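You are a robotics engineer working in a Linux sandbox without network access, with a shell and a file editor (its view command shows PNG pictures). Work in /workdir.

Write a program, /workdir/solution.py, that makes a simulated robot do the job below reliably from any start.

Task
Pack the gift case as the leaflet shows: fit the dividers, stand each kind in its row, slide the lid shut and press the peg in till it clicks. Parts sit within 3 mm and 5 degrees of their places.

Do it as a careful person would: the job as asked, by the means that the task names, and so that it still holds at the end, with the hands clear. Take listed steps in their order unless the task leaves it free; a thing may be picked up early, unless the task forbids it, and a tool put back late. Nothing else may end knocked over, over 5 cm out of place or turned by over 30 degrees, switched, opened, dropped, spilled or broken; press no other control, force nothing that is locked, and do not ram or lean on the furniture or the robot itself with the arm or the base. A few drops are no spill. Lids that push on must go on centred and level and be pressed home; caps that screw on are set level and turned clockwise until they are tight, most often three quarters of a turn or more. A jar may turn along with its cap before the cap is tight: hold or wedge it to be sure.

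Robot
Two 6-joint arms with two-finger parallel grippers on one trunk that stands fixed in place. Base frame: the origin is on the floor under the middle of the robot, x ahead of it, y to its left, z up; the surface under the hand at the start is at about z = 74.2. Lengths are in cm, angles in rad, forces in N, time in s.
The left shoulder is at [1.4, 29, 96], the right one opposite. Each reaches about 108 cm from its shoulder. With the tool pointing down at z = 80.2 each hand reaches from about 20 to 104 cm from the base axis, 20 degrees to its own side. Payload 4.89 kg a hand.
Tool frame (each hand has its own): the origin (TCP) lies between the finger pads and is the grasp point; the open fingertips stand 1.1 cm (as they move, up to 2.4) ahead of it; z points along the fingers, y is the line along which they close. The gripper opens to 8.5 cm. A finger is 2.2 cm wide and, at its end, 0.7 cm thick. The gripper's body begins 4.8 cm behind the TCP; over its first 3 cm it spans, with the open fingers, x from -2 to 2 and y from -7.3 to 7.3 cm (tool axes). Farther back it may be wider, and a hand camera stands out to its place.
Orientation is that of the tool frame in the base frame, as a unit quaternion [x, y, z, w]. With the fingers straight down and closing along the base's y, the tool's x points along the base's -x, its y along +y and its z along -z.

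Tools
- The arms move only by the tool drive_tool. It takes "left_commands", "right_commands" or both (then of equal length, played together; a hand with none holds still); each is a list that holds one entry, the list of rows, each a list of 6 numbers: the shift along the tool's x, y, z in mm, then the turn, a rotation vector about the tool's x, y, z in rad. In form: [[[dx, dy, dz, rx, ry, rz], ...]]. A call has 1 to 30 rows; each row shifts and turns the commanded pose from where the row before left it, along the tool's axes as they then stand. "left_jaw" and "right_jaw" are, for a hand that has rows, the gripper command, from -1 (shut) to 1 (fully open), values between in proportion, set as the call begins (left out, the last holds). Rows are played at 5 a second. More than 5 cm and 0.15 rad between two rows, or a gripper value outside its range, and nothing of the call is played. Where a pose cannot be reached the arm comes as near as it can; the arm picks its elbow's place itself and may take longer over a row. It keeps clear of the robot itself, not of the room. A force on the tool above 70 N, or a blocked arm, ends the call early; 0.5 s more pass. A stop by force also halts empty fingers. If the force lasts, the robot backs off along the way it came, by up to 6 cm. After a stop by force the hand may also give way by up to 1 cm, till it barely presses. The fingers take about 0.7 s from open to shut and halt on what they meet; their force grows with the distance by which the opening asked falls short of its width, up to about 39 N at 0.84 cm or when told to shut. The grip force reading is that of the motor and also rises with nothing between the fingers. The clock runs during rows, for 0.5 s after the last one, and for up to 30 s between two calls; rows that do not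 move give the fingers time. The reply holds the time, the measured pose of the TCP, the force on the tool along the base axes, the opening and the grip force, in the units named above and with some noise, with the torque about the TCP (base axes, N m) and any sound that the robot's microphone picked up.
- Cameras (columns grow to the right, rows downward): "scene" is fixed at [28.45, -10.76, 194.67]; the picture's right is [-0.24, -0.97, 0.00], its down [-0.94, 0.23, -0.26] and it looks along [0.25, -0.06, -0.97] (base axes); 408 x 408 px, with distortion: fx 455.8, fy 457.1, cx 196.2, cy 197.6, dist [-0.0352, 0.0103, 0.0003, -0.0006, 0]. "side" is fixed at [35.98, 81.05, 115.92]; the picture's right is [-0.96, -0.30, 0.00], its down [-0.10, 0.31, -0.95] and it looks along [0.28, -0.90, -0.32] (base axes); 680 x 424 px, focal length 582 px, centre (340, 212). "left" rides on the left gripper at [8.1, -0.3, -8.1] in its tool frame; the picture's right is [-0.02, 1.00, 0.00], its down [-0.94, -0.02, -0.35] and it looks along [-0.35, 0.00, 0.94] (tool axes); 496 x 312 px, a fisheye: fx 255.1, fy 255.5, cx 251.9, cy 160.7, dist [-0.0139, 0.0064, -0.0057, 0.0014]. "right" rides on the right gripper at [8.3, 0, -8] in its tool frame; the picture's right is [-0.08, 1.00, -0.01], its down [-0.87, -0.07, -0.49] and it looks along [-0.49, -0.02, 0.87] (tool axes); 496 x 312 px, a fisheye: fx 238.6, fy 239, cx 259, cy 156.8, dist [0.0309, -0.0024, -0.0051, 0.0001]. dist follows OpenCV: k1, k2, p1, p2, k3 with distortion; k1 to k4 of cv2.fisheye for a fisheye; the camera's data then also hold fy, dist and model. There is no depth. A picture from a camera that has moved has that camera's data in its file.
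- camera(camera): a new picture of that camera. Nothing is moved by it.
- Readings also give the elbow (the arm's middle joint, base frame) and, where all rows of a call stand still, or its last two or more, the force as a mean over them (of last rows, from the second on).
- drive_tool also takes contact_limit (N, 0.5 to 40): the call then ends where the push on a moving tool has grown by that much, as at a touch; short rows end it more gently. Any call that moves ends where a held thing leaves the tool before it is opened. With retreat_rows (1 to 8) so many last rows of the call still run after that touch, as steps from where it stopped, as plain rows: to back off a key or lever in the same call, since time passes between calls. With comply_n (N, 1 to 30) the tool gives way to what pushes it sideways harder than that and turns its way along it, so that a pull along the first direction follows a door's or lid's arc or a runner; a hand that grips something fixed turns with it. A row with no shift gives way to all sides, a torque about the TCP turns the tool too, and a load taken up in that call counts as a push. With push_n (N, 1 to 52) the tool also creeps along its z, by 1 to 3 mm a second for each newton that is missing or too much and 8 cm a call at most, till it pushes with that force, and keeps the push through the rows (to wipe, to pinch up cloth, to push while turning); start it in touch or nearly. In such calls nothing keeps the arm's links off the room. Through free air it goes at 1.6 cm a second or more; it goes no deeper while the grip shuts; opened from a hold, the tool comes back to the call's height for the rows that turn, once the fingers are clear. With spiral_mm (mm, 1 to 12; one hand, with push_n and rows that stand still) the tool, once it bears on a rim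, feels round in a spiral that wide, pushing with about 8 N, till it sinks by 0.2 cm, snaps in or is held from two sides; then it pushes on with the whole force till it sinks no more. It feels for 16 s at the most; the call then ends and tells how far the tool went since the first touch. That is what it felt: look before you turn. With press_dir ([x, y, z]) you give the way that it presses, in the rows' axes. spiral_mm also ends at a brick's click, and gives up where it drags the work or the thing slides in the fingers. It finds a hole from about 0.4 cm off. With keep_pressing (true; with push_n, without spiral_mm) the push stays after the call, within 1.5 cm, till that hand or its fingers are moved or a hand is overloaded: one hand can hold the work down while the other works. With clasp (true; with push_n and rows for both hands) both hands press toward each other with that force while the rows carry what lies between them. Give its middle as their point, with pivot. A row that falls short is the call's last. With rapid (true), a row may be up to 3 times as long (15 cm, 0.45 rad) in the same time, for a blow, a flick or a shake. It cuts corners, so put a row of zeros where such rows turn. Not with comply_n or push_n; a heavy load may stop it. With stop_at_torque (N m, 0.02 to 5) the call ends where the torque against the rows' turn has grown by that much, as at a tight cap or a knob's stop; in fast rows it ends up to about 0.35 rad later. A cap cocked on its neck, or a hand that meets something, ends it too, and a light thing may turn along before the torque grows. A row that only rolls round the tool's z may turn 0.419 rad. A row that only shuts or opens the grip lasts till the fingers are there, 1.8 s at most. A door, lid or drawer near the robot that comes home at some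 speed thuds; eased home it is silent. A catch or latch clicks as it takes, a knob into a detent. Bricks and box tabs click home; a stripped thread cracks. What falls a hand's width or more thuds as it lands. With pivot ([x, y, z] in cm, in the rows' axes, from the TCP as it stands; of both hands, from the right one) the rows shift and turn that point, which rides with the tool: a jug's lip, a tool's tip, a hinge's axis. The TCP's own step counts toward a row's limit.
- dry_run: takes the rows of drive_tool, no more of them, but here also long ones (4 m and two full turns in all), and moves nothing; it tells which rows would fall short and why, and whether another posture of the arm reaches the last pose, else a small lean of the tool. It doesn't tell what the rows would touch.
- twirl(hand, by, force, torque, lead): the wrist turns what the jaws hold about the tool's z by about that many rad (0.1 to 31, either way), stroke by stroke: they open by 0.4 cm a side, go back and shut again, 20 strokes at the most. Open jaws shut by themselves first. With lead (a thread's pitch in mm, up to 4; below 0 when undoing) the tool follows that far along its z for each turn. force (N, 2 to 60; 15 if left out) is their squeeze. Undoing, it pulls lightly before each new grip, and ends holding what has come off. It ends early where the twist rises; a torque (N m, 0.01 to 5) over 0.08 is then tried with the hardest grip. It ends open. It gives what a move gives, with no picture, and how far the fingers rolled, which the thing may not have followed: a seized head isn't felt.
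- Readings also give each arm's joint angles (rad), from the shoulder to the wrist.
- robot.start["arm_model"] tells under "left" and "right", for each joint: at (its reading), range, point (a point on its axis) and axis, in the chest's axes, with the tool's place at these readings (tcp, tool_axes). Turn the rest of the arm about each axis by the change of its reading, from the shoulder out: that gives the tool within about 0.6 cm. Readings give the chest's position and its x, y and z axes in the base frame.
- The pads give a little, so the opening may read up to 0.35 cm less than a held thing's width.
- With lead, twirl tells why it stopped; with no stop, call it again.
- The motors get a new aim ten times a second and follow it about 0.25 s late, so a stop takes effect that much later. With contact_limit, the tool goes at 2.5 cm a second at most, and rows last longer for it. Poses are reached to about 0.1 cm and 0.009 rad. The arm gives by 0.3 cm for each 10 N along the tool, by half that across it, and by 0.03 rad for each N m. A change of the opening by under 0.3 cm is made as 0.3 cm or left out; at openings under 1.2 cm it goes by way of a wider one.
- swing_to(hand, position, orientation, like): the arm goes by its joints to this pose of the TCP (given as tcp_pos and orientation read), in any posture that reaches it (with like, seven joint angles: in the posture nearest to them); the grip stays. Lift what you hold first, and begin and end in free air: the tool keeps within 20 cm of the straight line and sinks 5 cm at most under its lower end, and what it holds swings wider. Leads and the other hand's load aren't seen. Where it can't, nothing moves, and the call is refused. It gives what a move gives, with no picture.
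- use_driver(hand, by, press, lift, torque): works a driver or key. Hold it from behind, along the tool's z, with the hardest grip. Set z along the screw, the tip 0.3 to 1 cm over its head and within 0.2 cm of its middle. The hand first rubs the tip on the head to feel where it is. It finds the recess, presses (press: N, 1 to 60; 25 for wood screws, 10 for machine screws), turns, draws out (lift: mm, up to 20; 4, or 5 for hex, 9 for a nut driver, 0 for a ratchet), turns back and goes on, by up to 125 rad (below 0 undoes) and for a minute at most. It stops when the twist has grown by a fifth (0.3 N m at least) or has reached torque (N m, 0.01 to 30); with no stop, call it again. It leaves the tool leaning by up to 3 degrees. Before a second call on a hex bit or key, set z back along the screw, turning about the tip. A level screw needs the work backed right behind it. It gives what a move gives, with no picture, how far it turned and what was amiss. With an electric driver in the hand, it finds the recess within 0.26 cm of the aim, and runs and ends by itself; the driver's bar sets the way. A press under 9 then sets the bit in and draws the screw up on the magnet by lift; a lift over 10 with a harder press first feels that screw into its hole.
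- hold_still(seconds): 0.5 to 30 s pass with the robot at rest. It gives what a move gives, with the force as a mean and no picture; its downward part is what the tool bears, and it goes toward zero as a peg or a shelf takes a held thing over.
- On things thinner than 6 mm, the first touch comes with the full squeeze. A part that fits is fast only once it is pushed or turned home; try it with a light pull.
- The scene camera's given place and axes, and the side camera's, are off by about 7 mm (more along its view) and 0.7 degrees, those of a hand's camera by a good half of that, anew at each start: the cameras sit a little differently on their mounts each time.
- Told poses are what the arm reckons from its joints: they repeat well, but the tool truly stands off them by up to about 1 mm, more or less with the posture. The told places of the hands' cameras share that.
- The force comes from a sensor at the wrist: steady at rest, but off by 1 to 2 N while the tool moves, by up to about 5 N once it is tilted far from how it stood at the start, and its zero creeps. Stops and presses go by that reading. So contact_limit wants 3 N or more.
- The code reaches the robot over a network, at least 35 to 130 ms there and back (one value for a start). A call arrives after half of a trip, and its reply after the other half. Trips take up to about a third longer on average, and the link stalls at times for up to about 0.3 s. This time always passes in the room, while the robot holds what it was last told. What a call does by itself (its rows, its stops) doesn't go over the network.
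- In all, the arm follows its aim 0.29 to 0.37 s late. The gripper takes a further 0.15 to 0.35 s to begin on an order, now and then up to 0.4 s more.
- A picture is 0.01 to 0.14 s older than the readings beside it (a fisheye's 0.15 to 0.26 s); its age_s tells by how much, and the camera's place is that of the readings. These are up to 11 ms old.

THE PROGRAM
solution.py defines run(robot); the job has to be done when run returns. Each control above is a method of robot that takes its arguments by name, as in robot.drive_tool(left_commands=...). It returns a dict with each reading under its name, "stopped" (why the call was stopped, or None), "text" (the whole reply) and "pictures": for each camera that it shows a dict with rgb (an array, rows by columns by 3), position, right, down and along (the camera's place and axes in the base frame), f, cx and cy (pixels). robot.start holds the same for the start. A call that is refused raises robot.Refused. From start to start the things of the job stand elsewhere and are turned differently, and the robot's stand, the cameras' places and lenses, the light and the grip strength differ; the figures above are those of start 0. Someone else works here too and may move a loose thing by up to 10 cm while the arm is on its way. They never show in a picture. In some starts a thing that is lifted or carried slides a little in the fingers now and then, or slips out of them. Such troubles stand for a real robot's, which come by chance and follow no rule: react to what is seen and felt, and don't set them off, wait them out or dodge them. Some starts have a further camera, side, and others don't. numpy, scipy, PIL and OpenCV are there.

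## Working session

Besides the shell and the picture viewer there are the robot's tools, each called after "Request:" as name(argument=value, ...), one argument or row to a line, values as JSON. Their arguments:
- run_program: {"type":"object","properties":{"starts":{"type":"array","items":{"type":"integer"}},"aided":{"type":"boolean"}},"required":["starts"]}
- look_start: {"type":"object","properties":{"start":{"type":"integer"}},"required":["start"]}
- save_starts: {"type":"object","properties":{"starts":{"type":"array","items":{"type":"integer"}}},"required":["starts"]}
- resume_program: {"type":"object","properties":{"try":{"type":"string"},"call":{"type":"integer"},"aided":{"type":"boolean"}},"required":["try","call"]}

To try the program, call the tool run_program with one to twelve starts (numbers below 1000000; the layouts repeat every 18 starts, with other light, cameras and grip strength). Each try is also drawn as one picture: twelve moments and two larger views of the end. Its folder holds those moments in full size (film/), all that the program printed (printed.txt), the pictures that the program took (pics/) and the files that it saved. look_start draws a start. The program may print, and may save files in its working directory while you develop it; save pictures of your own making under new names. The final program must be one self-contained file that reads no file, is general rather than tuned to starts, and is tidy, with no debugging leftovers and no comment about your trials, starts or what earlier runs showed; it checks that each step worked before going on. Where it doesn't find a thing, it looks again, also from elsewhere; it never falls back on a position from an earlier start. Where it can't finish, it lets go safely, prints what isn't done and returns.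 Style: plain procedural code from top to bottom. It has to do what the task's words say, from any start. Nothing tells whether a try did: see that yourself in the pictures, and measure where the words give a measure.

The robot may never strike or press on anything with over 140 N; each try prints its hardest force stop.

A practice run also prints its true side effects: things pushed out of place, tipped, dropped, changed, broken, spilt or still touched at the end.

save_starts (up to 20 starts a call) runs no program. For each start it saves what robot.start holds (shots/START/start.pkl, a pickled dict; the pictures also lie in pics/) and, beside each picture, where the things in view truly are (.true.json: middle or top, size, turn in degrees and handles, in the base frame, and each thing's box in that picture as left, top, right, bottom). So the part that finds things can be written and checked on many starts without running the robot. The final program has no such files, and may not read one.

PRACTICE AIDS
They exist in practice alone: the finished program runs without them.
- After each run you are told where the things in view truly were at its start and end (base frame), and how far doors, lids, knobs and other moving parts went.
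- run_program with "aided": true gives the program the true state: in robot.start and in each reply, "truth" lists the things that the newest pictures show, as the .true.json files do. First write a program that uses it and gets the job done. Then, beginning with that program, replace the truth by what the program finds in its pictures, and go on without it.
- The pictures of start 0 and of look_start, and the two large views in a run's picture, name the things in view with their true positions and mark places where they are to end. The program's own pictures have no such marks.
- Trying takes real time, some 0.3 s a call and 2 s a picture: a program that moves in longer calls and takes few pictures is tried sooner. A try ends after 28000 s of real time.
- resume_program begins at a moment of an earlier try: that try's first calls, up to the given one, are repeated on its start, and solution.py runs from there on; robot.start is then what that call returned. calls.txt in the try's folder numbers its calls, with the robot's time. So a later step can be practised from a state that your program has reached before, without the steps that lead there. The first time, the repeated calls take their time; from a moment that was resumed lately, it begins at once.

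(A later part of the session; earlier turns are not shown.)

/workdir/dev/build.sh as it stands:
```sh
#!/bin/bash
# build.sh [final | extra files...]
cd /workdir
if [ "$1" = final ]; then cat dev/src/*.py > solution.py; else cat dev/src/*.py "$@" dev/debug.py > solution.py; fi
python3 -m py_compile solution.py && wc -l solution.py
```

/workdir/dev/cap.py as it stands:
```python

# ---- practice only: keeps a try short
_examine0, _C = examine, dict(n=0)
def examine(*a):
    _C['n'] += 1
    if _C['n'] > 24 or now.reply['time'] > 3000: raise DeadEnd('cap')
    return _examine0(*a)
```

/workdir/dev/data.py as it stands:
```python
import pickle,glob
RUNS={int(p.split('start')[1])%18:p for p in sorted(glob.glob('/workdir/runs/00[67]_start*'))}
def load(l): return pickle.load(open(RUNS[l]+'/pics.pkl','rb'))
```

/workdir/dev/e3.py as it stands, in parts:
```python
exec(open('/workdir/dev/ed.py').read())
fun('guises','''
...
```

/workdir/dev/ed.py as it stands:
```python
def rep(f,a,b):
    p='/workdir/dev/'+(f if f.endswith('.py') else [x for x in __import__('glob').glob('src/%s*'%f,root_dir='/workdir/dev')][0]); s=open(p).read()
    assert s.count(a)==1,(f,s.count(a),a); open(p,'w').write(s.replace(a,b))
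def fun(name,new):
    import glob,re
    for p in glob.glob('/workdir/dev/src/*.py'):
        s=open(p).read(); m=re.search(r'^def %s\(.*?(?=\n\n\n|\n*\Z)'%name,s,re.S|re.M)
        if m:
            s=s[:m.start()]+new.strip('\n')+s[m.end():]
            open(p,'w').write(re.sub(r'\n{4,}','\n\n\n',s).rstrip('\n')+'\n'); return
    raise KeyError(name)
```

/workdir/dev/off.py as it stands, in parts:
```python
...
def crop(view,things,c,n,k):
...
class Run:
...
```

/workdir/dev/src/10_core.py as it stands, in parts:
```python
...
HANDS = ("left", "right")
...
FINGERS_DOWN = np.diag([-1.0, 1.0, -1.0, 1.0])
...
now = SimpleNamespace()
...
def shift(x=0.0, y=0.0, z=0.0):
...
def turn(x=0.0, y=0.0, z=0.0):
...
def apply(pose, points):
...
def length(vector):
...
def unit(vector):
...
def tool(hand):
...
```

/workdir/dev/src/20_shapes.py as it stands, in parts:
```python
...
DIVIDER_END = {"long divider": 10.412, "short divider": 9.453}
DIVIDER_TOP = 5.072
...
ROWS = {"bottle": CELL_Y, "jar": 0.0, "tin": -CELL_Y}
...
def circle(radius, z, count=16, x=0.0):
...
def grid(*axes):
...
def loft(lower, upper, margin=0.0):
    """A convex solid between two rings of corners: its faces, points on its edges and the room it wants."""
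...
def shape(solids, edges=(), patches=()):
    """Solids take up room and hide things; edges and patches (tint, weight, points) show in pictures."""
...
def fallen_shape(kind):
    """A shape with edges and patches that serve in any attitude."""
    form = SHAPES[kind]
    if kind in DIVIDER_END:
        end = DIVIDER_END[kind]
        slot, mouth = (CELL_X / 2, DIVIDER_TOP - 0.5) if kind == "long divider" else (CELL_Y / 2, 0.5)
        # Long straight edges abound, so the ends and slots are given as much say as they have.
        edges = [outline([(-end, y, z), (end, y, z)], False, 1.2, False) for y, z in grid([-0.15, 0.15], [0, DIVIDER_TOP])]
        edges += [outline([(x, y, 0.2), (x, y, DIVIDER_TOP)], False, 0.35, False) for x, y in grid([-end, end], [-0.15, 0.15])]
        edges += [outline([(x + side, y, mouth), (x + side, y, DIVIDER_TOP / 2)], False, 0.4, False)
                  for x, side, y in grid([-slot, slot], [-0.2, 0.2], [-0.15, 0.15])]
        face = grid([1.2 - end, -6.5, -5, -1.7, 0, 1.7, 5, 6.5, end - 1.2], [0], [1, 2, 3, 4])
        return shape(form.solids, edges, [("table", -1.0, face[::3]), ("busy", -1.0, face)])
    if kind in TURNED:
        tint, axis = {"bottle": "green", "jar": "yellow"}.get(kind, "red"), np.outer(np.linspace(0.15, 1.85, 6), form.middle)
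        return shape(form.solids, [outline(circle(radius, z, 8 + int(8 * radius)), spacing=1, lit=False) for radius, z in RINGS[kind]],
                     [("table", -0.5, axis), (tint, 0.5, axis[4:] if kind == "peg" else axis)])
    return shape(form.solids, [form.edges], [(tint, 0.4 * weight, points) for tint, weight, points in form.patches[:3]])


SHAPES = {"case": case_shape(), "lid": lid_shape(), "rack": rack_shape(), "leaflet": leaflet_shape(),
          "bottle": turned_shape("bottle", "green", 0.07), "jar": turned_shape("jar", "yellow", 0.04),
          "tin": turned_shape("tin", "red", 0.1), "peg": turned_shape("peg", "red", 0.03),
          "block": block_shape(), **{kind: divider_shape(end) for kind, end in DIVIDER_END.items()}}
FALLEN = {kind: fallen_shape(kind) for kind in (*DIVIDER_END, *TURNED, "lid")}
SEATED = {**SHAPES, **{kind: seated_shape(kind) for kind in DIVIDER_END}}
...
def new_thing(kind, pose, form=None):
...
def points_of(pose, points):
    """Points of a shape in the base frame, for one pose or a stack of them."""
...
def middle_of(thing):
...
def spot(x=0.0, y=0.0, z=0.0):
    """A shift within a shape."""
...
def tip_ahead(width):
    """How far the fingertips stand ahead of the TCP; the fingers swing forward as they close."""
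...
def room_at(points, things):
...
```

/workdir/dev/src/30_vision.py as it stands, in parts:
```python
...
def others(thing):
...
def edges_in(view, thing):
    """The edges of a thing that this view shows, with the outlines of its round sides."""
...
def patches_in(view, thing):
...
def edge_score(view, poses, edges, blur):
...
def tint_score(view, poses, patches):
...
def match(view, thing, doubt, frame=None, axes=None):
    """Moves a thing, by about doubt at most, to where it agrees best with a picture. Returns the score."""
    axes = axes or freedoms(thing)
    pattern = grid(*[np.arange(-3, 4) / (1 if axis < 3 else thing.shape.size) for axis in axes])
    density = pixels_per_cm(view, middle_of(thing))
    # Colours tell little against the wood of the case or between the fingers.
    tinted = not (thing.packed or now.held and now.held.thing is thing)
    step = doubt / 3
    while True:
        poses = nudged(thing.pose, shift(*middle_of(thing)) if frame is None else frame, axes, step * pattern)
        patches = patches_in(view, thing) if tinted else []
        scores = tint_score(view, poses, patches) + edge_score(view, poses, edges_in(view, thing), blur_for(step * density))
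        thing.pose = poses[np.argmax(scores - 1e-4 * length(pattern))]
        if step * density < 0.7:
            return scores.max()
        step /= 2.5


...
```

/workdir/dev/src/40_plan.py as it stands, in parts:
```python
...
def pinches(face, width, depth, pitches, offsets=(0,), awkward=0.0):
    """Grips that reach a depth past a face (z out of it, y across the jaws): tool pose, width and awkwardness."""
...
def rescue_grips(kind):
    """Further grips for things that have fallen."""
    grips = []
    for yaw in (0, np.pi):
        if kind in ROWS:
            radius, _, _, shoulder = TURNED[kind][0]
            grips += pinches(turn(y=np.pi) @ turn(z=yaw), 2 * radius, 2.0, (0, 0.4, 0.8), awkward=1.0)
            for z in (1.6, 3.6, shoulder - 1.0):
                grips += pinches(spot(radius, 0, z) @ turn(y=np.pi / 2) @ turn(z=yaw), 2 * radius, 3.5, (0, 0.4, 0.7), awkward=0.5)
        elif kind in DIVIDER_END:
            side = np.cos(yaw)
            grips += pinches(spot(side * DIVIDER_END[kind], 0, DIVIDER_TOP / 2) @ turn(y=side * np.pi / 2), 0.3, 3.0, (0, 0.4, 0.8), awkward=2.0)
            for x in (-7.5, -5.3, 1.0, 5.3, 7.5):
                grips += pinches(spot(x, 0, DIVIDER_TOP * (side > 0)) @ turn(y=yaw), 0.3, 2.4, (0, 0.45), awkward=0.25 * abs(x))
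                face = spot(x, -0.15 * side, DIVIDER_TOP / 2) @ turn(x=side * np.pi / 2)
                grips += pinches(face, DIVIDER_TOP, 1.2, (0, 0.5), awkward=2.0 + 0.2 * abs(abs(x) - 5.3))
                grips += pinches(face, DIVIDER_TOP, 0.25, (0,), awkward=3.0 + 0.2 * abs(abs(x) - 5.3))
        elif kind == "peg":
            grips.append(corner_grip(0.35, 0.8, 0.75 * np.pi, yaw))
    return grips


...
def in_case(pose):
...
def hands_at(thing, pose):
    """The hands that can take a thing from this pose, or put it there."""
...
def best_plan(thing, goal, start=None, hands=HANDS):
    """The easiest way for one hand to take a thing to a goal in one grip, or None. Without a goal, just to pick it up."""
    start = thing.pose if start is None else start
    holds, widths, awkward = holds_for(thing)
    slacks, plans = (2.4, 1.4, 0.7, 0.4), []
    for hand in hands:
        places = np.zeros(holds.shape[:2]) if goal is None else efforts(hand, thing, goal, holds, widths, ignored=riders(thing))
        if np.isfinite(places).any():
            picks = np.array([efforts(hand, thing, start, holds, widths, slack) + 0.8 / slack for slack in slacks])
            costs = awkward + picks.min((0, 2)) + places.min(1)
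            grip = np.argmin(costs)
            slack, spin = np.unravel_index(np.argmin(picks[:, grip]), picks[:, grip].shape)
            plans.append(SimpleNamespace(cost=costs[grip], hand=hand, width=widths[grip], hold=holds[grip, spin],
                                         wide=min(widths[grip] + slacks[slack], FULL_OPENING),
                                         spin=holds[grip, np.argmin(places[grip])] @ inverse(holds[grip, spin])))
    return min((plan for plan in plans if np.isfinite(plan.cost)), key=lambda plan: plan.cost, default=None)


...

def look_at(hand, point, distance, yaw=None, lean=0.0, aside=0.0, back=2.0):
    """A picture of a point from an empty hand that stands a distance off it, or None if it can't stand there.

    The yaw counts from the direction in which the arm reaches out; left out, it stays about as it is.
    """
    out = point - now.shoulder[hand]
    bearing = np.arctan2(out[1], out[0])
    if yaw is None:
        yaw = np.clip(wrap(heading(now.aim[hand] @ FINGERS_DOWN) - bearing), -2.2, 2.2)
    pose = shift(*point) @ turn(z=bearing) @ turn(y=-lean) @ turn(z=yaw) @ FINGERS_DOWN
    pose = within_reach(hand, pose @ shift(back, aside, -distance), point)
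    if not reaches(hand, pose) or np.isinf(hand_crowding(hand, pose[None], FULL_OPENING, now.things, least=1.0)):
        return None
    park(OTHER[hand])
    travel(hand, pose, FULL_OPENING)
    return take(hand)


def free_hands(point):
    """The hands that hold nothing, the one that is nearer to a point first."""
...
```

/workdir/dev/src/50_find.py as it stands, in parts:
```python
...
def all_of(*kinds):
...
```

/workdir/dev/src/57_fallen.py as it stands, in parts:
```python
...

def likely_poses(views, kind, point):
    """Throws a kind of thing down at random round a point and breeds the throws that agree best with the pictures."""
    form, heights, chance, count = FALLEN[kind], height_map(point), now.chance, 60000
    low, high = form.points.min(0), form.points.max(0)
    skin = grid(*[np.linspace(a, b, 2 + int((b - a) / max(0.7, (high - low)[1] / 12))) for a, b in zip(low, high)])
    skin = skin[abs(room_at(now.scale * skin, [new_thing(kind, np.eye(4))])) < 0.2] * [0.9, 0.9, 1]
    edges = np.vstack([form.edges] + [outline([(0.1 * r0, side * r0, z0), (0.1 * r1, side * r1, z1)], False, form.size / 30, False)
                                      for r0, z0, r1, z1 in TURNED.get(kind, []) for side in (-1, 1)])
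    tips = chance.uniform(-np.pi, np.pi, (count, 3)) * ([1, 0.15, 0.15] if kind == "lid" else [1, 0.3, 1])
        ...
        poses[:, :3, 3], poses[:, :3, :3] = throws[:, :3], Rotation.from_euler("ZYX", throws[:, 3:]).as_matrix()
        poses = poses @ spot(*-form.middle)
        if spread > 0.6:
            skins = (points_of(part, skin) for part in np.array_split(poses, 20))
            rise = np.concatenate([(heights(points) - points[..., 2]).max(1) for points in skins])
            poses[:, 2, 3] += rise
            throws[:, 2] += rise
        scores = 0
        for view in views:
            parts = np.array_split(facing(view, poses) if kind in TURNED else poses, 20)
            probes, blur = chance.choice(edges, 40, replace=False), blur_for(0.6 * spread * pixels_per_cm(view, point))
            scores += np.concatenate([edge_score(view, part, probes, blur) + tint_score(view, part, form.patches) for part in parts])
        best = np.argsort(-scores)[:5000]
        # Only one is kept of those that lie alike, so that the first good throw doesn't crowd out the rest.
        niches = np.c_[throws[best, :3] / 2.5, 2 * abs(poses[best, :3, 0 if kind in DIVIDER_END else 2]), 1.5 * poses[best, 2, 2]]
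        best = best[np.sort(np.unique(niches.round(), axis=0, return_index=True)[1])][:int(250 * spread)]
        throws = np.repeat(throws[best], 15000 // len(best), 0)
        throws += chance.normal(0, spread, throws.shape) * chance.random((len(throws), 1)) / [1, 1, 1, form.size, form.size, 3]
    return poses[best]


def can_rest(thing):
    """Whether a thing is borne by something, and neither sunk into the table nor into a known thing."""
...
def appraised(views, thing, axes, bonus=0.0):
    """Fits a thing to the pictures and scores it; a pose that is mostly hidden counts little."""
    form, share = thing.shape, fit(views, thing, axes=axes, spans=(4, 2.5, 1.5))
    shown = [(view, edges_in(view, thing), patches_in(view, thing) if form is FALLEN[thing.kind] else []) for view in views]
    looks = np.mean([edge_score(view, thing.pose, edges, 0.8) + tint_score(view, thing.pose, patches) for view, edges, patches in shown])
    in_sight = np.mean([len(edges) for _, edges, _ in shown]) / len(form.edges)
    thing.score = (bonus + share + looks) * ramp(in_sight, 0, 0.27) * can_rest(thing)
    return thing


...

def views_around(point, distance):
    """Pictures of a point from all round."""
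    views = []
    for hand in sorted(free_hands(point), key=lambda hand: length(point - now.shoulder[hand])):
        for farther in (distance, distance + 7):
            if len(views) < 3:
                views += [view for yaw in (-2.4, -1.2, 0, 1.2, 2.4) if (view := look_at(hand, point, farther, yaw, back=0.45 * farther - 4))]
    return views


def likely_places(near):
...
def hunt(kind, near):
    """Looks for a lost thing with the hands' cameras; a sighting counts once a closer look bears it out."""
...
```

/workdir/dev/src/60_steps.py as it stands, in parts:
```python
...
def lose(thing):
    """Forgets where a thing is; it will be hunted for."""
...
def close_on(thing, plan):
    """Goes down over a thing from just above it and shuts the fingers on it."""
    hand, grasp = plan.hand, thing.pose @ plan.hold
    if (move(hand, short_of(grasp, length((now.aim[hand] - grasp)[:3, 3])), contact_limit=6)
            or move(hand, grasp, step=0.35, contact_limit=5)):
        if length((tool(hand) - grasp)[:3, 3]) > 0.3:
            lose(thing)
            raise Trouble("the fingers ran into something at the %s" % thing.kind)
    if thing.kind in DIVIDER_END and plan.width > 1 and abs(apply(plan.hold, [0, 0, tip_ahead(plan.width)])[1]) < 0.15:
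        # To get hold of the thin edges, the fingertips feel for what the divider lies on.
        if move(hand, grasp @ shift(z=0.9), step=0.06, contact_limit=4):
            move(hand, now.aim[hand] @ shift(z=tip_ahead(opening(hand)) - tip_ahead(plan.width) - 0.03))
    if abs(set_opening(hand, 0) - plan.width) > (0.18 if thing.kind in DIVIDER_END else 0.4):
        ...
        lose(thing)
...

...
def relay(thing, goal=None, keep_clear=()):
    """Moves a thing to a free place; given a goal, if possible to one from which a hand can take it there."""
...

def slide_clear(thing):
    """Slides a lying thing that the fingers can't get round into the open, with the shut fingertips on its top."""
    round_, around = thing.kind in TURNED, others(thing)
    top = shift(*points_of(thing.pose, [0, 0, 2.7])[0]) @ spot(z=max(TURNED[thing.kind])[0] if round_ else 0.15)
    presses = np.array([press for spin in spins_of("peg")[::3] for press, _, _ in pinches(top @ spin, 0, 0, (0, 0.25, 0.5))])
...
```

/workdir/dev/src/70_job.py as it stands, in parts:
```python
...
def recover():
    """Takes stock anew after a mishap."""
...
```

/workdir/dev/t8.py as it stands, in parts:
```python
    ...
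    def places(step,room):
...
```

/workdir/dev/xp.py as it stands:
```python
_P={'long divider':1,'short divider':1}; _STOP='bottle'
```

View /workdir/v/a.png

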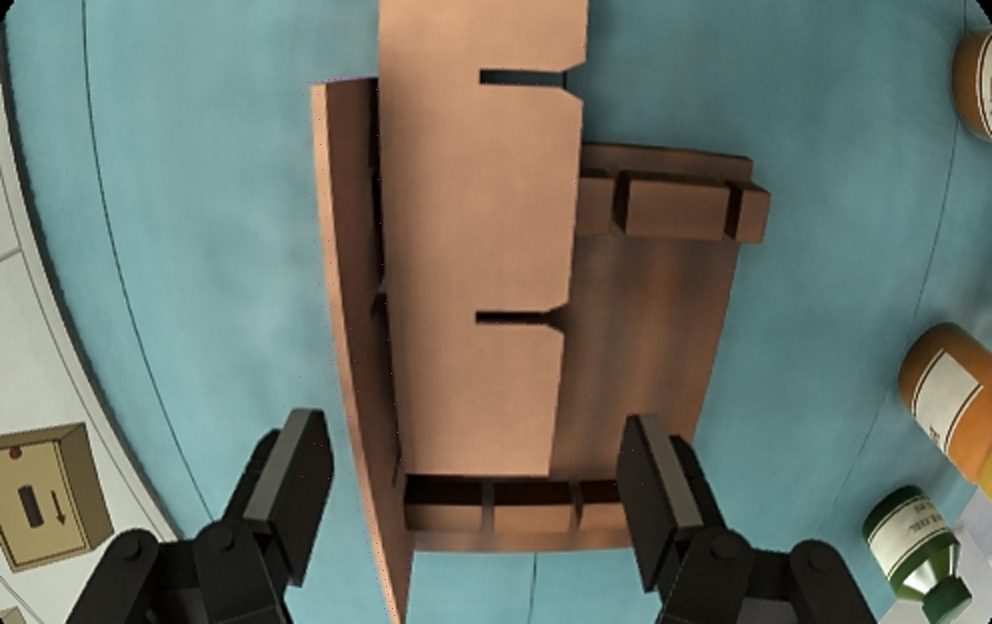

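```bash
cd /workdir; cat > /tmp/e4.py <<'E'
exec(open('/workdir/dev/ed.py').read())
rep('40','''            costs = awkward + picks.min((0, 2)) + places.min(1)
''','''            # Nothing may be in the way of the fingers as they close.
            picks[np.isinf(picks.cumsum(0))] = np.inf
            costs = awkward + picks.min((0, 2)) + places.min(1)
''')
rep('40','slacks, plans = (2.4, 1.4, 0.7, 0.4), []','slacks, plans = (0.4, 0.7, 1.4, 2.4), []')
rep('40','''                grips += pinches(face, DIVIDER_TOP, 0.25, (0,), awkward=3.0 + 0.2 * abs(abs(x) - 5.3))
''','''                # With these, the fingertips just reach the lower edge of a divider that lies flat or aslant.
                for slant in np.linspace(-0.48, 0.48, 9):
                    sine, cosine = abs(np.sin(slant)), np.cos(slant)
                    grips += pinches(face @ spot(z=-0.15) @ turn(x=slant), DIVIDER_TOP * cosine + 0.3 * sine,
                                     (DIVIDER_TOP / 2 - 0.7) * sine + 0.1, (0,), awkward=3.0 + 0.2 * abs(abs(x) - 5.3) + 3 * sine)
''')
rep('60','''    if thing.kind in DIVIDER_END and plan.width > 1 and abs(apply(plan.hold, [0, 0, tip_ahead(plan.width)])[1]) < 0.15:
''','''    tips = apply(plan.hold, grid([0], [-plan.width / 2, plan.width / 2], [tip_ahead(plan.width)]))
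    if thing.kind in DIVIDER_END and plan.width > 1 and abs(tips[:, 1]).min() < 0.35:
''')
rep('30','''    # Colours tell little against the wood of the case or between the fingers.
    tinted = not (thing.packed or now.held and now.held.thing is thing)''','''    # Colours tell little against the wood of the case, between the fingers, or of a divider that may show only its edge.
    tinted = not (thing.packed or now.held and now.held.thing is thing or thing.astray and thing.kind in DIVIDER_END)''')
rep('57','''def likely_poses(''','''def colour_weights(views, kind, poses):
    """How much the colours in each picture count: a divider's face tells nothing when it is seen edge-on."""
    facing_camera = np.array([(unit(view.told[:3, 3] - poses[..., :3, 3]) * poses[..., :3, 1]).sum(-1) for view in views])
    weights = facing_camera ** 4 + 1e-6 if kind in DIVIDER_END else np.ones_like(facing_camera)
    return weights / weights.mean(0)


def likely_poses(''')
rep('57','''        for view in views:
            parts =''','''        for view, weight in zip(views, colour_weights(views, kind, poses)):
            parts =''')
rep('57','''            scores += np.concatenate([edge_score(view, part, probes, blur) + tint_score(view, part, form.patches) for part in parts])
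''','''            scores += np.concatenate([edge_score(view, part, probes, blur) for part in parts])
            scores += weight * np.concatenate([tint_score(view, part, form.patches) for part in parts])
''')
rep('57','''    looks = np.mean([edge_score(view, thing.pose, edges, 0.8) + tint_score(view, thing.pose, patches) for view, edges, patches in shown])
''','''    looks = np.mean([edge_score(view, thing.pose, edges, 0.8) + weight * tint_score(view, thing.pose, patches)
                     for (view, edges, patches), weight in zip(shown, colour_weights(views, thing.kind, thing.pose))])
''')
rep('20','[0], [1, 2, 3, 4])','[0], [1.3, 2.1, 2.9, 3.7])')
E
python3 /tmp/e4.py; python3 dev/t38.py | cut -c1-250; cat dev/t30.py; cat > dev/t40.py <<'E'
exec(open('/workdir/dev/off.py').read())
for s,k in [(328,83),(330,42),(332,81),(331,111)]:
    R=Run('024_start%d'%s); v=R.view(k); t=[t for t in now.things if t.astray][0]; t0=time.time()
    p=best_plan(t,None); print(s,p and (p.hand,p.width,p.wide,p.cost,p.hold[:3,3],p.hold[:3,2]),time.time()-t0)
E
python3 dev/t40.py
```

```text
324 [('rack', array([77.58, 10.51, 75.28]), 59, False), ('long divider', array([ 68.64, -15.71,  77.73]), -174, np.True_), ('long divider', array([ 69.33, -22.63,  77.73]), -174, np.True_)]
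 true 0.978784920461029 True [ 0.04 -0.09 -0.05] [0.6, 0.70625, 0.59375, 0.6875, 0.525]
[(np.float64(0.54), np.float32(-0.44)), (np.float64(0.73), np.float32(-0.98)), (np.float64(0.65), np.float32(-0.29)), (np.float64(0.59), np.float32(-0.99)), (np.float64(0.54), np.float32(-0.47))]
[np.float64(21.9), np.float64(21.8), np.float64(28.5), np.float64(30.0), np.float64(30.6), np.float64(29.9), np.float64(29.1), np.float64(30.0), np.float64(27.2), np.float64(30.6), np.float64(23.1), np.float64(29.3), np.float64(30.1), np.float64(30.0
334 [('rack', array([ 83.37, -17.8 ,  74.39]), 39, False), ('short divider', array([ 84.47, -19.1 ,  76.4 ]), 39, False), ('short divider', array([ 86.48, -21.65,  76.4 ]), 39, False), ('long divider', array([ 82.44, -16.58,  76.4 ]), 39, False)]
 true 0.8328563000936196 True [-0.02  0.08 -0.02] [0.6219512195121951, 0.6036585365853658, 0.6890243902439024, 0.6097560975609756, 0.5304878048780488]
[(np.float64(0.7), np.float32(-0.99)), (np.float64(0.57), np.float32(-0.41)), (np.float64(0.59), np.float32(-0.97)), (np.float64(0.5), np.float32(-0.62)), (np.float64(0.53), np.float32(-0.55))]
[np.float64(22.2), np.float64(23.2), np.float64(28.2), np.float64(24.8), np.float64(23.4), np.float64(22.8), np.float64(23.1), np.float64(22.6), np.float64(22.0), np.float64(23.5), np.float64(24.7), np.float64(24.8), np.float64(23.6), np.float64(22.7
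# evaluates examine on a list of items: int = old case, 'run:pic' = exam
exec(open('/workdir/dev/t29.py').read().split("if __name__=='__main__':\n    ims")[0])
from multiprocessing import Pool
def one(it):
    if isinstance(it,int):
        name,kind,vs,u=load_case(it); p=np.r_[u['centre'][:2]+np.random.default_rng(it).normal(0,3,2),now.table+5]
    else: kind,p,vs,u=load_exam(*it)
    t0=time.time(); b=examine(vs,kind,p); f=fit(vs,b,axes=(),spans=(1.5,)); e=np.mean([edge_score(v,b.pose,edges_in(v,b),.8) for v in vs])
    return '%s %s %.2f(%.2f %.2f) e%.1f t%d/%s'%(it if isinstance(it,int) else it[0][-3:]+':%d'%it[1],kind[:2],b.score,f,e,length(middle_of(b)-u['centre']) if u else 99,np.degrees(tilt_of(b.pose)),u and u['tilt']),[crop(v,[b],middle_of(b),200,1) for v in vs[1:4:2]]
if __name__=='__main__':
    r=Pool(2).map(one,eval(sys.argv[1]),1); print(' | '.join(x[0] for x in r)); mont([i for x in r for i in x[1]],'v/a.png',8,1)
328 ('left', np.float64(4.700262874370841), np.float64(5.400262874370841), np.float64(7.885301873604927), array([-4.98,  1.62,  1.99]), array([ 0.  , -0.97,  0.24])) 0.24969935417175293
330 None 0.20291757583618164
332 ('left', np.float64(4.69661122944354), np.float64(7.096611229443539), np.float64(3.942773132202069), array([ 4.91, -2.08,  2.35]), array([ 0.,  1., -0.])) 0.1736440658569336
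331 ('right', np.float64(0.30289874366943914), np.float64(2.702898743669439), np.float64(4.53406351449636), array([ 8.95, -0.  ,  2.56]), array([-1.,  0., -0.])) 0.03827071189880371
```

```bash
cd /workdir; cat dev/resume.py dev/x7.py; grep -n -B3 "HUNT" runs/024_start324/log.txt | cut -c1-100 | head -5; grep -n -B3 "HUNT" runs/024_start334/log.txt | cut -c1-100 | head -5; grep -n -m1 -B3 "HUNT" runs/024_start330/log.txt | cut -c1-100;
```

```text
# usage: resume.py RUN PIC -> writes dev/x_state.py (defines restore(robot)); prints the call number
exec(open('/workdir/dev/off.py').read())
import base64,zlib
R=Run(sys.argv[1]); k=int(sys.argv[2]); st=dict(R.pics[k]['state']); st['start']={a:R.d['start'][a] for a in ('arm_model','chest position')}
open('/workdir/dev/x_state.py','w').write('''
def restore(robot):
    import base64, zlib, pickle
    st = pickle.loads(zlib.decompress(base64.b64decode(%r)))
    robot.start.update(st['start']); begin(robot)
    for key in ('scale', 'table', 'table_edges', 'table_colour', 'camera_fix', 'bias', 'balance', 'wall'): setattr(now, key, st.get(key, getattr(now, key, None)))
    for kind, pose, packed, form in st['things']:
        now.things.append(new_thing(kind, pose, form)); now.things[-1].packed = packed
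    now.case = all_of('case')[0]; now.aim = {h: tool(h) for h in HANDS}
'''%base64.b64encode(zlib.compress(pickle.dumps(st))))
print('call',[int(l.split()[0]) for l in open(R.path+'/calls.txt') if 'camera' in l][k]-1)

def run(robot):
    restore(robot); now.good_stand = now.case.pose
    seat = seats('peg')[0]; peg = all_of('peg')[0]
    fetch(peg, now.case.pose @ seat); bring_to(seat); hand = now.held.hand; pose = now.case.pose @ seat
    _d = drive
    def drv(h, rows, **o):
        r = _d(h, rows, **o); TR.append(np.r_[apply(inverse(pose), (tool(h) @ now.held.pose)[:3, 3]), force(h) @ pose[:3, :3]]); return r
    globals()['drive'] = drv
    for aside in [(0, 0), (.1, 0), (-.1, 0), (0, .1), (0, -.1), (.2, 0), (-.2, 0), (0, .2), (0, -.2), (.3, 0), (-.3, 0), (0, .3), (0, -.3), (0, 0)]:
        TR = []; h = ease_down(hand, holding_at(pose @ shift(*aside))); T = np.array(TR); T[:, 3:] -= T[0, 3:]
        log('ASIDE', aside, h, len(T), '\n', T[1:].round(2))
        check_grip()
    let_go(pose); check_packing(peg); now.clicks = 0; lock(peg); tidy_up()
65- 447.8   dividers pic 44
66- 453.8 survey pic 45 case(69,-19|1.0) lid(74,-56|4.0) leaf(95,-5|3.5) rack(77,10|1.1) long(82,7|1
67- 464.4   dividers pic 46
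68: 464.4 HUNT short divider [ 74.69 -10.64  98.56]
15- 176.3   dividers pic 20 s 3.29 err [-0.03  0.1  -0.  ] yaw 0. s 3.18 err [-0.02  0.05 -0.  ] yaw
16- 182.8 survey pic 21 case(67,-41|1.0) lid(63,-74|4.0) leaf(97,-50|3.0) rack(83,-18|1.9) long(86,-
17- 193.7   dividers pic 22 s 2.88 err [-0.09  0.08 -0.  ] yaw -0 s 2.78 err [-0.03  0.07 -0.  ] yaw
18: 193.7 HUNT long divider [ 69.29 -31.79  97.89]
27- 226.4   dividers pic 28 s 3.24 err [ 0.04 -0.07 -0.02] yaw 0. s 3.02 err [ 0.01 -0.12 -0.02] yaw
28- 232.7 survey pic 29 case(74,-5|1.0) lid(89,-35|3.9) leaf(100,10|3.2) rack(82,21|1.6) long(86,19|
29- 244.1   dividers pic 30 s 2.69 err [ 0.01 -0.04 -0.02] yaw 0. s 2.50 err [ 0.01 -0.04 -0.02] yaw
30: 244.1 HUNT long divider [76.56 21.81 98.22]
```

```bash
cd /workdir; cat > /tmp/e5.py <<'E'
exec(open('/workdir/dev/ed.py').read())
rep('40','''def look_at(hand, point, distance, yaw=None, lean=0.0, aside=0.0, back=2.0):''','''def look_at(hand, point, distance, yaw=None, lean=0.0, aside=0.0, back=2.0, slant=0.0):''')
rep('40','''    The yaw counts from the direction in which the arm reaches out; left out, it stays about as it is.
''','''    The yaw counts from the direction in which the arm reaches out; left out, it stays about as it is.
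    The hand leans toward the shoulder, and slants toward the side that its camera is on.
''')
rep('40','''@ turn(y=-lean) @ turn(z=yaw) @ FINGERS_DOWN''','''@ turn(y=-lean) @ turn(z=yaw) @ turn(y=-slant) @ FINGERS_DOWN''')
fun('views_around','''def views_around(point, distance):
    """Pictures of a point from all round; into the case they have to look steeply."""
    views, slant = [], 0 if in_case(shift(*point[:2], now.table)) else 0.3
    for hand in sorted(free_hands(point), key=lambda hand: length(point - now.shoulder[hand])):
        for farther in (distance, distance + 7):
            if len(views) < 3:
                views += [view for yaw in (-2.4, -1.2, 0, 1.2, 2.4)
                          if (view := look_at(hand, point, farther, yaw, back=0.45 * farther - 4, slant=slant))]
    return views
''')
rep('60','''def slide_clear(thing):''','''def make_room(thing):
    """Moves the nearest of the loose goods that keep the fingers from a thing. Returns whether there was one."""
    things = now.things
    gaps = {other: room_at(middle_of(other), [thing]) for other in others(thing) if other.kind in ROWS and not other.packed}
    near = [other for other, gap in gaps.items() if gap < 12 and hands_at(other, other.pose)]
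    now.things = [other for other in things if other not in near]
    helps, now.things = near and hands_at(thing, thing.pose), things
    if helps:
        surroundings = shape([loft(*[circle(thing.shape.size + 8, z) for z in (0, 5)])])
        relay(min(near, key=gaps.get), keep_clear=[new_thing("clutter", shift(*middle_of(thing)[:2], now.table), surroundings)])
    return helps


def slide_clear(thing):''')
rep('70','''            slide_clear(thing)
            lose(thing)
            recover()
''','''            if not make_room(thing):
                slide_clear(thing)
                lose(thing)
                recover()
''')
E
python3 /tmp/e5.py; cat > dev/resume.py <<'E'
# usage: resume.py RUN:PIC[:kind:x,y,z] ... -> writes dev/x_state.py (restore(robot) + run); prints the call numbers
exec(open('/workdir/dev/off.py').read())
import base64,zlib
S=[]
for a in sys.argv[1:]:
    a=a.split(':'); R=Run(a[0]); k=int(a[1]); st=dict(R.pics[k]['state']); st['start']={q:R.d['start'][q] for q in ('arm_model','chest position')}; st['time']=R.pics[k]['last']['time']
    st['lost']=(a[2],eval(a[3])) if len(a)>2 else None; S.append(st)
    print(a[0],'call',[int(l.split()[0]) for l in open(R.path+'/calls.txt') if 'camera' in l][k-len(R.pics)]-1)
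open('/workdir/dev/x_state.py','w').write('''
def restore(robot):
    import base64, zlib, pickle
    st = min(pickle.loads(zlib.decompress(base64.b64decode(%r))), key=lambda st: abs(st['time'] - robot.start['time']))
    robot.start.update(st['start']); _begin0(robot)
    for key in ('scale', 'table', 'table_edges', 'table_colour', 'camera_fix', 'bias', 'balance', 'wall'): setattr(now, key, st.get(key, getattr(now, key, None)))
    for (kind, pose, packed, form), (astray, fallen) in zip(st['things'], st['flags']):
        t = new_thing(kind, pose, form or (FALLEN if fallen else SEATED if packed else SHAPES)[kind]); t.packed, t.astray = packed, astray; now.things.append(t)
    now.case = all_of('case')[0]; now.aim = {h: tool(h) for h in HANDS}
    if st['lost']: now.lost = new_thing(st['lost'][0], shift(*st['lost'][1]))
_begin0, begin = begin, restore
def get_bearings():
    if now.lost: hunt(now.lost.kind, middle_of(now.lost))
'''%base64.b64encode(zlib.compress(pickle.dumps(S))))
E
grep -m2 "survey pic" runs/024_start328/log.txt | cut -c1-30; for s in 328 330 331 332; do grep -A1 EXAMINE runs/024_start$s/log.txt | grep survey | head -4| cut -c1-24 | tr '\n' ' '; echo; done
```

```text
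  11.2 survey pic 1 case(74,9|
 126.8 survey pic 17 case(73,1
 284.1 survey pic 36 cas  425.1 survey pic 54 cas  697.1 survey pic 83 cas  829.1 survey pic 99 cas 
 334.1 survey pic 42 cas  462.8 survey pic 58 cas  594.1 survey pic 74 cas  731.7 survey pic 90 cas 
 303.2 survey pic 36 cas  691.9 survey pic 76 cas 1039.5 survey pic 110 ca 1197.0 survey pic 128 ca 
 545.2 survey pic 64 cas  690.5 survey pic 80 cas  844.9 survey pic 98 cas 1000.6 survey pic 116 ca 
```

```bash
cd /workdir; python3 dev/resume.py "024_start324:47:short divider:74.7,-10.6,98" "024_start334:23:long divider:69.3,-31.8,98" 024_start328:83 024_start330:42 024_start331:110 024_start332:80; echo "_P={}; _STOP='bottle'" > dev/xp.py; sed -i "s/_C\['n'\] > 24/_C['n'] > globals().get('_CAP', 24)/" dev/cap.py; echo "_CAP=9" >> dev/xp.py; dev/build.sh dev/x_state.py dev/drop.py dev/xp.py dev/x6.py dev/cap.py
```

```text
024_start324 call 263
024_start334 call 104
024_start328 call 388
024_start330 call 186
024_start331 call 547
024_start332 call 383
2200 solution.py
```

Request:
resume_program(
  try="024_start324",
  call=263,
  aided=true,
)

```text
start 324: the program ran to its end; ended at 879 s after 211 calls; force stops 0; side effects: none; picture: runs/025_start324/film.png
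truly, at the start (base frame, cm): pine gift case middle [68.7, -19.2, 80.1], turned -174.0 degrees; long divider middle [72.9, 13.4, 77.5], turned 59.0 degrees; short divider middle [79.1, 9.7, 77.5], turned 59.0 degrees; long divider middle [76.0, 11.6, 77.5], turned 59.0 degrees; short divider middle [82.2, 7.8, 77.5], turned 59.0 degrees; small oil bottle middle [56.7, -40.6, 78.7], turned -120.0 degrees; small oil bottle middle [54.6, 10.3, 78.7], turned -176.0 degrees; small oil bottle middle [49.4, -60.1, 78.7], turned -92.0 degrees; small honey jar middle [47.7, -25.6, 78.4], turned 116.0 degrees; small honey jar middle [62.3, -1.0, 78.4], turned -65.0 degrees; small honey jar middle [49.3, 2.5, 78.4], turned -4.0 degrees; round paprika tin middle [62.3, 11.6, 78.4], turned -122.0 degrees; round paprika tin middle [48.4, -8.0, 78.4], turned 81.0 degrees; round paprika tin middle [56.5, 24.1, 78.4], turned -169.0 degrees; sliding lid middle [73.6, -56.2, 75.7], turned 161.0 degrees; red locking peg middle [64.1, -38.5, 75.2], turned -110.0 degrees
truly, at the end (base frame, cm): pine gift case middle [68.7, -19.2, 80.1], turned -174.0 degrees; long divider middle [68.6, -15.7, 77.7], turned 6.0 degrees; short divider middle [77.9, 3.4, 79.0], turned 67.0 degrees; long divider middle [69.3, -22.6, 77.7], turned 6.0 degrees; short divider middle [82.2, 7.8, 77.5], turned 59.0 degrees; small oil bottle middle [56.7, -40.6, 78.7], turned -120.0 degrees; small oil bottle middle [54.6, 10.3, 78.7], turned -176.0 degrees; small oil bottle middle [49.4, -60.1, 78.7], turned -92.0 degrees; small honey jar middle [47.7, -25.6, 78.4], turned 116.0 degrees; small honey jar middle [62.3, -1.0, 78.4], turned -65.0 degrees; small honey jar middle [49.3, 2.5, 78.4], turned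 -4.0 degrees; round paprika tin middle [62.3, 11.6, 78.4], turned -122.0 degrees; round paprika tin middle [48.4, -8.0, 78.4], turned 81.0 degrees; round paprika tin middle [56.5, 24.1, 78.4], turned -169.0 degrees; sliding lid middle [73.6, -56.2, 75.7], turned 161.0 degrees; red locking peg middle [64.1, -38.5, 75.2], turned -110.0 degrees
Stopped: cap. Not done: short divider, short divider, bottle, bottle, bottle, jar, jar, jar, tin, tin, tin, lid, peg, locking.
```

Request:
resume_program(
  try="024_start334",
  call=104,
  aided=true,
)

```text
start 334: the program ran to its end; ended at 615 s after 208 calls; force stops 0; side effects: yd case long1 was dropped, not set down; picture: runs/026_start334/film.png
truly, at the start (base frame, cm): pine gift case middle [67.3, -41.1, 78.7], turned -126.0 degrees; long divider middle [80.4, -14.1, 76.4], turned 39.0 degrees; short divider middle [84.5, -19.1, 76.4], turned 39.0 degrees; long divider middle [82.4, -16.6, 76.4], turned 39.0 degrees; short divider middle [86.5, -21.7, 76.4], turned 39.0 degrees; small oil bottle middle [29.6, -64.0, 77.5], turned 29.0 degrees; small oil bottle middle [92.7, -40.9, 77.5], turned 38.0 degrees; small oil bottle middle [46.3, -40.3, 77.5], turned -128.0 degrees; small honey jar middle [47.8, -53.9, 77.2], turned -154.0 degrees; small honey jar middle [101.0, -33.5, 77.2], turned 135.0 degrees; small honey jar middle [72.2, -7.4, 77.2], turned 56.0 degrees; round paprika tin middle [52.0, -31.4, 77.2], turned 105.0 degrees; round paprika tin middle [104.6, -18.6, 77.2], turned 27.0 degrees; round paprika tin middle [83.4, 7.8, 77.2], turned -135.0 degrees; sliding lid middle [62.9, -74.6, 74.8], turned 145.0 degrees; red locking peg middle [44.2, -46.7, 74.3], turned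 -4.0 degrees
truly, at the end (base frame, cm): pine gift case middle [67.3, -41.1, 78.7], turned -126.0 degrees; long divider middle [77.0, -19.6, 77.7], turned 42.0 degrees; short divider middle [84.5, -19.2, 76.4], turned 39.0 degrees; long divider middle [82.5, -16.7, 76.4], turned 39.0 degrees; short divider middle [86.5, -21.7, 76.4], turned 39.0 degrees; small oil bottle middle [29.6, -64.0, 77.5], turned 29.0 degrees; small oil bottle middle [92.7, -40.9, 77.5], turned 38.0 degrees; small oil bottle middle [46.3, -40.3, 77.5], turned -128.0 degrees; small honey jar middle [47.8, -53.9, 77.2], turned -154.0 degrees; small honey jar middle [101.0, -33.5, 77.2], turned 135.0 degrees; small honey jar middle [72.2, -7.4, 77.2], turned 56.0 degrees; round paprika tin middle [52.0, -31.4, 77.2], turned 105.0 degrees; round paprika tin middle [104.6, -18.6, 77.2], turned 27.0 degrees; round paprika tin middle [83.4, 7.8, 77.2], turned -135.0 degrees; sliding lid middle [62.9, -74.6, 74.8], turned 145.0 degrees; red locking peg middle [44.2, -46.7, 74.3], turned -4.0 degrees
Stopped: cap. Not done: long divider, long divider, short divider, short divider, bottle, bottle, bottle, jar, jar, jar, tin, tin, tin, lid, peg, locking.
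```

Request:
resume_program(
  try="024_start330",
  call=186,
  aided=true,
)

```text
start 330: the program ran to its end; ended at 1197 s after 454 calls; force stops 0; side effects: none; picture: runs/027_start330/film.png
truly, at the start (base frame, cm): pine gift case middle [74.1, -5.0, 79.4], turned -97.0 degrees; long divider middle [76.6, 21.9, 77.0], turned 68.0 degrees; short divider middle [82.9, 19.4, 77.0], turned 68.0 degrees; long divider middle [79.7, 20.7, 77.0], turned 68.0 degrees; short divider middle [86.1, 18.2, 77.0], turned 68.0 degrees; small oil bottle middle [53.2, -17.1, 78.1], turned 135.0 degrees; small oil bottle middle [58.6, 23.4, 78.1], turned -142.0 degrees; small oil bottle middle [58.9, -47.4, 78.1], turned -151.0 degrees; small honey jar middle [54.2, 3.5, 77.8], turned -13.0 degrees; small honey jar middle [54.2, -9.8, 77.8], turned 13.0 degrees; small honey jar middle [57.4, -29.7, 77.8], turned 29.0 degrees; round paprika tin middle [67.1, 21.8, 77.8], turned -125.0 degrees; round paprika tin middle [62.6, 11.7, 77.8], turned 108.0 degrees; round paprika tin middle [68.1, 36.0, 77.8], turned 152.0 degrees; sliding lid middle [89.0, -34.6, 75.3], turned 178.0 degrees; red locking peg middle [71.8, -34.6, 74.8], turned -21.0 degrees
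truly, at the end (base frame, cm): pine gift case middle [74.1, -5.0, 79.4], turned -97.0 degrees; long divider middle [70.9, -4.3, 77.2], turned -97.0 degrees; short divider middle [74.6, -1.1, 77.2], turned -7.0 degrees; long divider middle [77.4, -5.1, 77.2], turned 83.0 degrees; short divider middle [73.7, -8.2, 77.2], turned -7.0 degrees; small oil bottle middle [53.2, -17.1, 78.1], turned 135.0 degrees; small oil bottle middle [58.6, 23.4, 78.1], turned -142.0 degrees; small oil bottle middle [58.9, -47.4, 78.1], turned -151.0 degrees; small honey jar middle [54.2, 3.5, 77.8], turned -13.0 degrees; small honey jar middle [54.2, -9.8, 77.8], turned 13.0 degrees; small honey jar middle [57.4, -29.7, 77.8], turned 29.0 degrees; round paprika tin middle [62.4, -22.4, 77.8], turned -155.0 degrees; round paprika tin middle [62.6, 11.7, 77.8], turned 108.0 degrees; round paprika tin middle [68.1, 36.0, 77.8], turned 152.0 degrees; sliding lid middle [89.0, -34.6, 75.3], turned 178.0 degrees; red locking peg middle [71.8, -34.6, 74.8], turned -21.0 degrees
Stopped: test over. Not done: bottle, bottle, bottle, jar, jar, jar, tin, tin, tin, lid, peg, locking.
```

Request:
resume_program(
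  try="024_start332",
  call=383,
  aided=true,
)

```text
start 332: the program ran to its end; ended at 876 s after 100 calls; force stops 0; side effects: none; picture: runs/028_start332/film.png
truly, at the start (base frame, cm): pine gift case middle [67.1, 0.6, 78.8], turned -99.0 degrees; long divider middle [72.5, 28.5, 76.5], turned 82.0 degrees; short divider middle [78.8, 27.6, 76.5], turned 82.0 degrees; long divider middle [75.7, 28.0, 76.5], turned 82.0 degrees; short divider middle [82.0, 27.1, 76.5], turned 82.0 degrees; small oil bottle middle [51.0, 27.3, 77.6], turned 9.0 degrees; small oil bottle middle [50.8, 3.6, 77.6], turned -24.0 degrees; small oil bottle middle [57.5, 41.2, 77.6], turned -11.0 degrees; small honey jar middle [48.3, -20.2, 77.3], turned -140.0 degrees; small honey jar middle [58.9, 18.4, 77.3], turned 104.0 degrees; small honey jar middle [59.4, 30.8, 77.3], turned 155.0 degrees; round paprika tin middle [42.8, -36.2, 77.3], turned -147.0 degrees; round paprika tin middle [85.9, 5.7, 77.3], turned 4.0 degrees; round paprika tin middle [46.3, -27.5, 77.3], turned -175.0 degrees; sliding lid middle [75.0, -41.2, 74.9], turned -63.0 degrees; red locking peg middle [53.2, -31.2, 74.5], turned -9.0 degrees
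truly, at the end (base frame, cm): pine gift case middle [67.2, 0.6, 78.8], turned -99.0 degrees; long divider middle [64.3, 1.3, 76.7], turned -99.0 degrees; short divider middle [67.8, 4.2, 76.7], turned 171.0 degrees; long divider middle [70.3, 0.4, 76.7], turned 81.0 degrees; short divider middle [66.9, -2.5, 76.7], turned -9.0 degrees; small oil bottle middle [51.0, 27.3, 77.6], turned 9.0 degrees; small oil bottle middle [50.8, 3.6, 77.6], turned -24.0 degrees; small oil bottle middle [57.5, 41.2, 77.6], turned -11.0 degrees; small honey jar middle [48.3, -20.2, 77.3], turned -140.0 degrees; small honey jar middle [58.9, 18.4, 77.3], turned 104.0 degrees; small honey jar middle [59.4, 30.8, 77.3], turned 155.0 degrees; round paprika tin middle [42.8, -36.2, 77.3], turned -147.0 degrees; round paprika tin middle [85.9, 5.7, 77.3], turned 4.0 degrees; round paprika tin middle [46.3, -27.5, 77.3], turned -175.0 degrees; sliding lid middle [75.0, -41.2, 74.9], turned -63.0 degrees; red locking peg middle [53.2, -31.2, 74.5], turned -9.0 degrees
Stopped: test over. Not done: bottle, bottle, bottle, jar, jar, jar, tin, tin, tin, lid, peg, locking.
```

```bash
cd /workdir; grep -E "TROUBLE|PLACED|EXAMINE|INSPECT|HAND OVER|SET" runs/027_start330/log.txt | sed -E 's/ at \[[^]]*\]//; s/ +/ /g' | cut -c1-100; for r in 025_start324 026_start334; do grep EXAMINE runs/$r/log.txt | sed -E 's/ at \[[^]]*\]//; s/ +/ /g' | cut -c1-125| head -7; done; cat > dev/t38.py <<'E'
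exec(open('/workdir/dev/off.py').read()); ims=[]
for s,a,b,kind,p,c,yaw in [('025_start324',6,10,'short divider',[76.5,-4.25,78.2],[77.9,3.4,79],67),('026_start334',6,10,'long divider',[72.75,-25.25,77.45],[77,-19.6,77.7],42)]:
    R=Run(s); R.d['start']=Run('024'+s[3:]).d['start']; views=[R.view(k) for k in range(a,b+1)]
    t=new_thing(kind,shift(*c)@turn(z=np.radians(yaw))@spot(*-SHAPES[kind].middle),FALLEN[kind])
    appraised(views,t,range(6)); print(' true',t.score,can_rest(t),middle_of(t)-c,colour_weights(views,kind,t.pose))
    print(np.array([ (edge_score(v,t.pose,edges_in(v,t),.8),edge_score(v,t.pose,t.shape.edges,3.2),*[tint_score(v,t.pose,[q]) for q in patches_in(v,t)],tint_score(v,t.pose,t.shape.patches)) for v in views]).T)
    ps=likely_poses(views,kind,np.array(p)); print(np.array([length(points_of(q,t.shape.middle)[0]-c).round(1) for q in ps[:20]]))
    u=new_thing(kind,ps[0],FALLEN[kind])
    ims+=[crop(v,[t,u],c,280,1) for v in views]
cv2.imwrite('v/a.png',np.vstack([np.hstack(ims[i:i+5]) for i in (0,5)]))
E
python3 dev/t38.py
```

```text
 370.3 SET DOWN [ 62.5 -22.5]
 416.8 !! TROUBLE the fingers missed the long divider (pic 3)
 481.0 EXAMINE long divider [74.24 22.73 77.87] pics 9 13 score 1.59 err [ 0.1 -0.05 0.03] yaw 0.4 t
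 521.9 EXAMINE long divider [73.8 22.95 75.13] pics 14 18 score 1.56 err [ 0.08 -0.05 0.04] yaw 0.4 
 571.4 !! TROUBLE the fingers missed the long divider (pic 21)
 637.7 EXAMINE long divider [73.8 22.93 77.87] pics 27 31 score 1.56 err [0.03 0. 0.04] yaw -0.5 til
 691.8 EXAMINE long divider [73.33 23.2 75.04] pics 32 38 score 1.55 err [ 0.04 -0.01 0.03] yaw -0.5
 741.0 !! TROUBLE the fingers missed the long divider (pic 41)
 807.3 EXAMINE long divider [73.34 23.2 77.87] pics 47 51 score 1.66 err [ 0.01 -0.08 0.01] yaw 0.3 
 853.2 EXAMINE long divider [70.91 24.22 74.01] pics 52 57 score 1.65 err [ 0.03 -0.08 0.01] yaw 0.3
 916.2 INSPECT pic 63 0.64 slid [-0.01 0.01 -0. ] [-0.06 -0. 0.02] err [ 0.02 -0.07 -0.01] yaw 0.3 t
 916.2 HAND OVER from left [ 1.26 -0. 5.19] [-0.2 0. -0.98]
 958.5 INSPECT pic 66 0.81 slid [-0.06 0. 0. ] [ 0. -0.06 -0. ] err [-0.05 -0.02 -0.04] yaw -0.2 til
 988.4 PLACED long divider 0.06
1067.5 PLACED long divider 0.04
1138.2 PLACED short divider 0.02
1189.5 PLACED short divider 0.02
 497.1 EXAMINE short divider [ 74.7 -10.6 78.23] pics 1 5 score 0.58 err [ -1.66 -37.61 2.01] yaw 30.3 tilt 90.6/0
 538.9 EXAMINE short divider [76.5 -4.25 78.23] pics 6 10 score 0.45 err [-19.02 -21.9 7.3 ] yaw 38.9 tilt 117.0/0
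 580.1 EXAMINE short divider [ 68.98 -19.17 78.23] pics 11 15 score 0.54 err [ -9.81 -29.7 -2.04] yaw -61.4 tilt 67.1/0
 621.1 EXAMINE short divider [ 99.75 -78.5 78.23] pics 16 19 score 0.66 err [ 32.69 -81.17 -2.27] yaw 11.5 tilt 16.6/0
 656.4 EXAMINE short divider [ 80. -15. 78.23] pics 20 24 score 0.65 err [ 22.03 -21.4 12.15] yaw -9.3 tilt 129.5/0
 698.4 EXAMINE short divider [ 65. -15. 78.23] pics 25 29 score 0.51 err [-10.74 -23.32 -3.78] yaw -60.8 tilt 90.0/0
 745.0 EXAMINE short divider [80. 0. 78.23] pics 30 34 score 0.87 err [ 0.92 -27.89 8.8 ] yaw -31.8 tilt 106.0/0
 228.8 EXAMINE long divider [ 69.3 -31.8 77.45] pics 1 5 score 0.53 err [ -7.04 -23.05 -1.11] yaw 12.1 tilt 0.0/0
 270.9 EXAMINE long divider [ 72.88 -25.38 77.45] pics 6 10 score 0.77 err [ -7.04 -23.05 -1.11] yaw 12.1 tilt 0.0/0
 313.0 EXAMINE long divider [ 67.45 -40.83 77.45] pics 11 15 score 0.46 err [ -7.04 -23.05 -1.11] yaw 12.1 tilt 0.0/0
 357.0 EXAMINE long divider [118.68 -37.86 77.45] pics 16 20 score 0.50 err [ 45.19 -29.51 -0.86] yaw 3.3 tilt 117.2/0
 398.2 EXAMINE long divider [ 72.45 -108.15 77.45] pics 21 24 score 0.73 err [ 6.84 -89.96 0.9 ] yaw 14.0 tilt 18.9/0
 435.1 EXAMINE long divider [ 65. -30. 77.45] pics 25 29 score 0.56 err [ -7.04 -23.05 -1.11] yaw 12.1 tilt 0.0/0
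 478.8 EXAMINE long divider [ 80. -30. 77.45] pics 30 34 score 0.71 err [ 13.85 -29.19 -0.62] yaw 18.8 tilt 122.5/0
 true 0.9365591776692623 True [ 0.03 -0.1  -0.03] [0.   2.33 0.18 0.2  2.28]
[[ 0.63  0.68  0.6   0.44  0.3 ]
 [ 0.72  0.44  0.47 -0.12  0.1 ]
 [ 0.    0.    0.    0.    0.  ]
 [-0.99 -0.14 -0.29 -0.6  -0.5 ]
 [-0.99 -0.14 -0.3  -0.6  -0.53]]
[25.8 25.1 35.3 35.3 34.2 23.  22.7 35.1 35.4 35.3 35.  35.7 22.9 35.5 35.1 22.9 35.4 34.4 35.8 34.1]
 true 1.0536028347029731 True [-0.03  0.08 -0.  ] [0.   1.9  0.04 0.42 2.64]
[[ 0.66  0.69  0.55  0.56  0.61]
 [ 0.44  0.33  0.38  0.26  0.38]
 [ 0.    0.    0.    0.    0.  ]
 [-0.95 -0.15 -0.59 -0.64 -0.43]
 [-0.95 -0.15 -0.57 -0.68 -0.53]]
[29.7 30.7 31.1 29.8 30.9 30.9 33.1 33.1 33.2 29.9 33.1 33.2 29.9 33.2 30.9 31.2 33.1 31.1 32.3 32.7]
```

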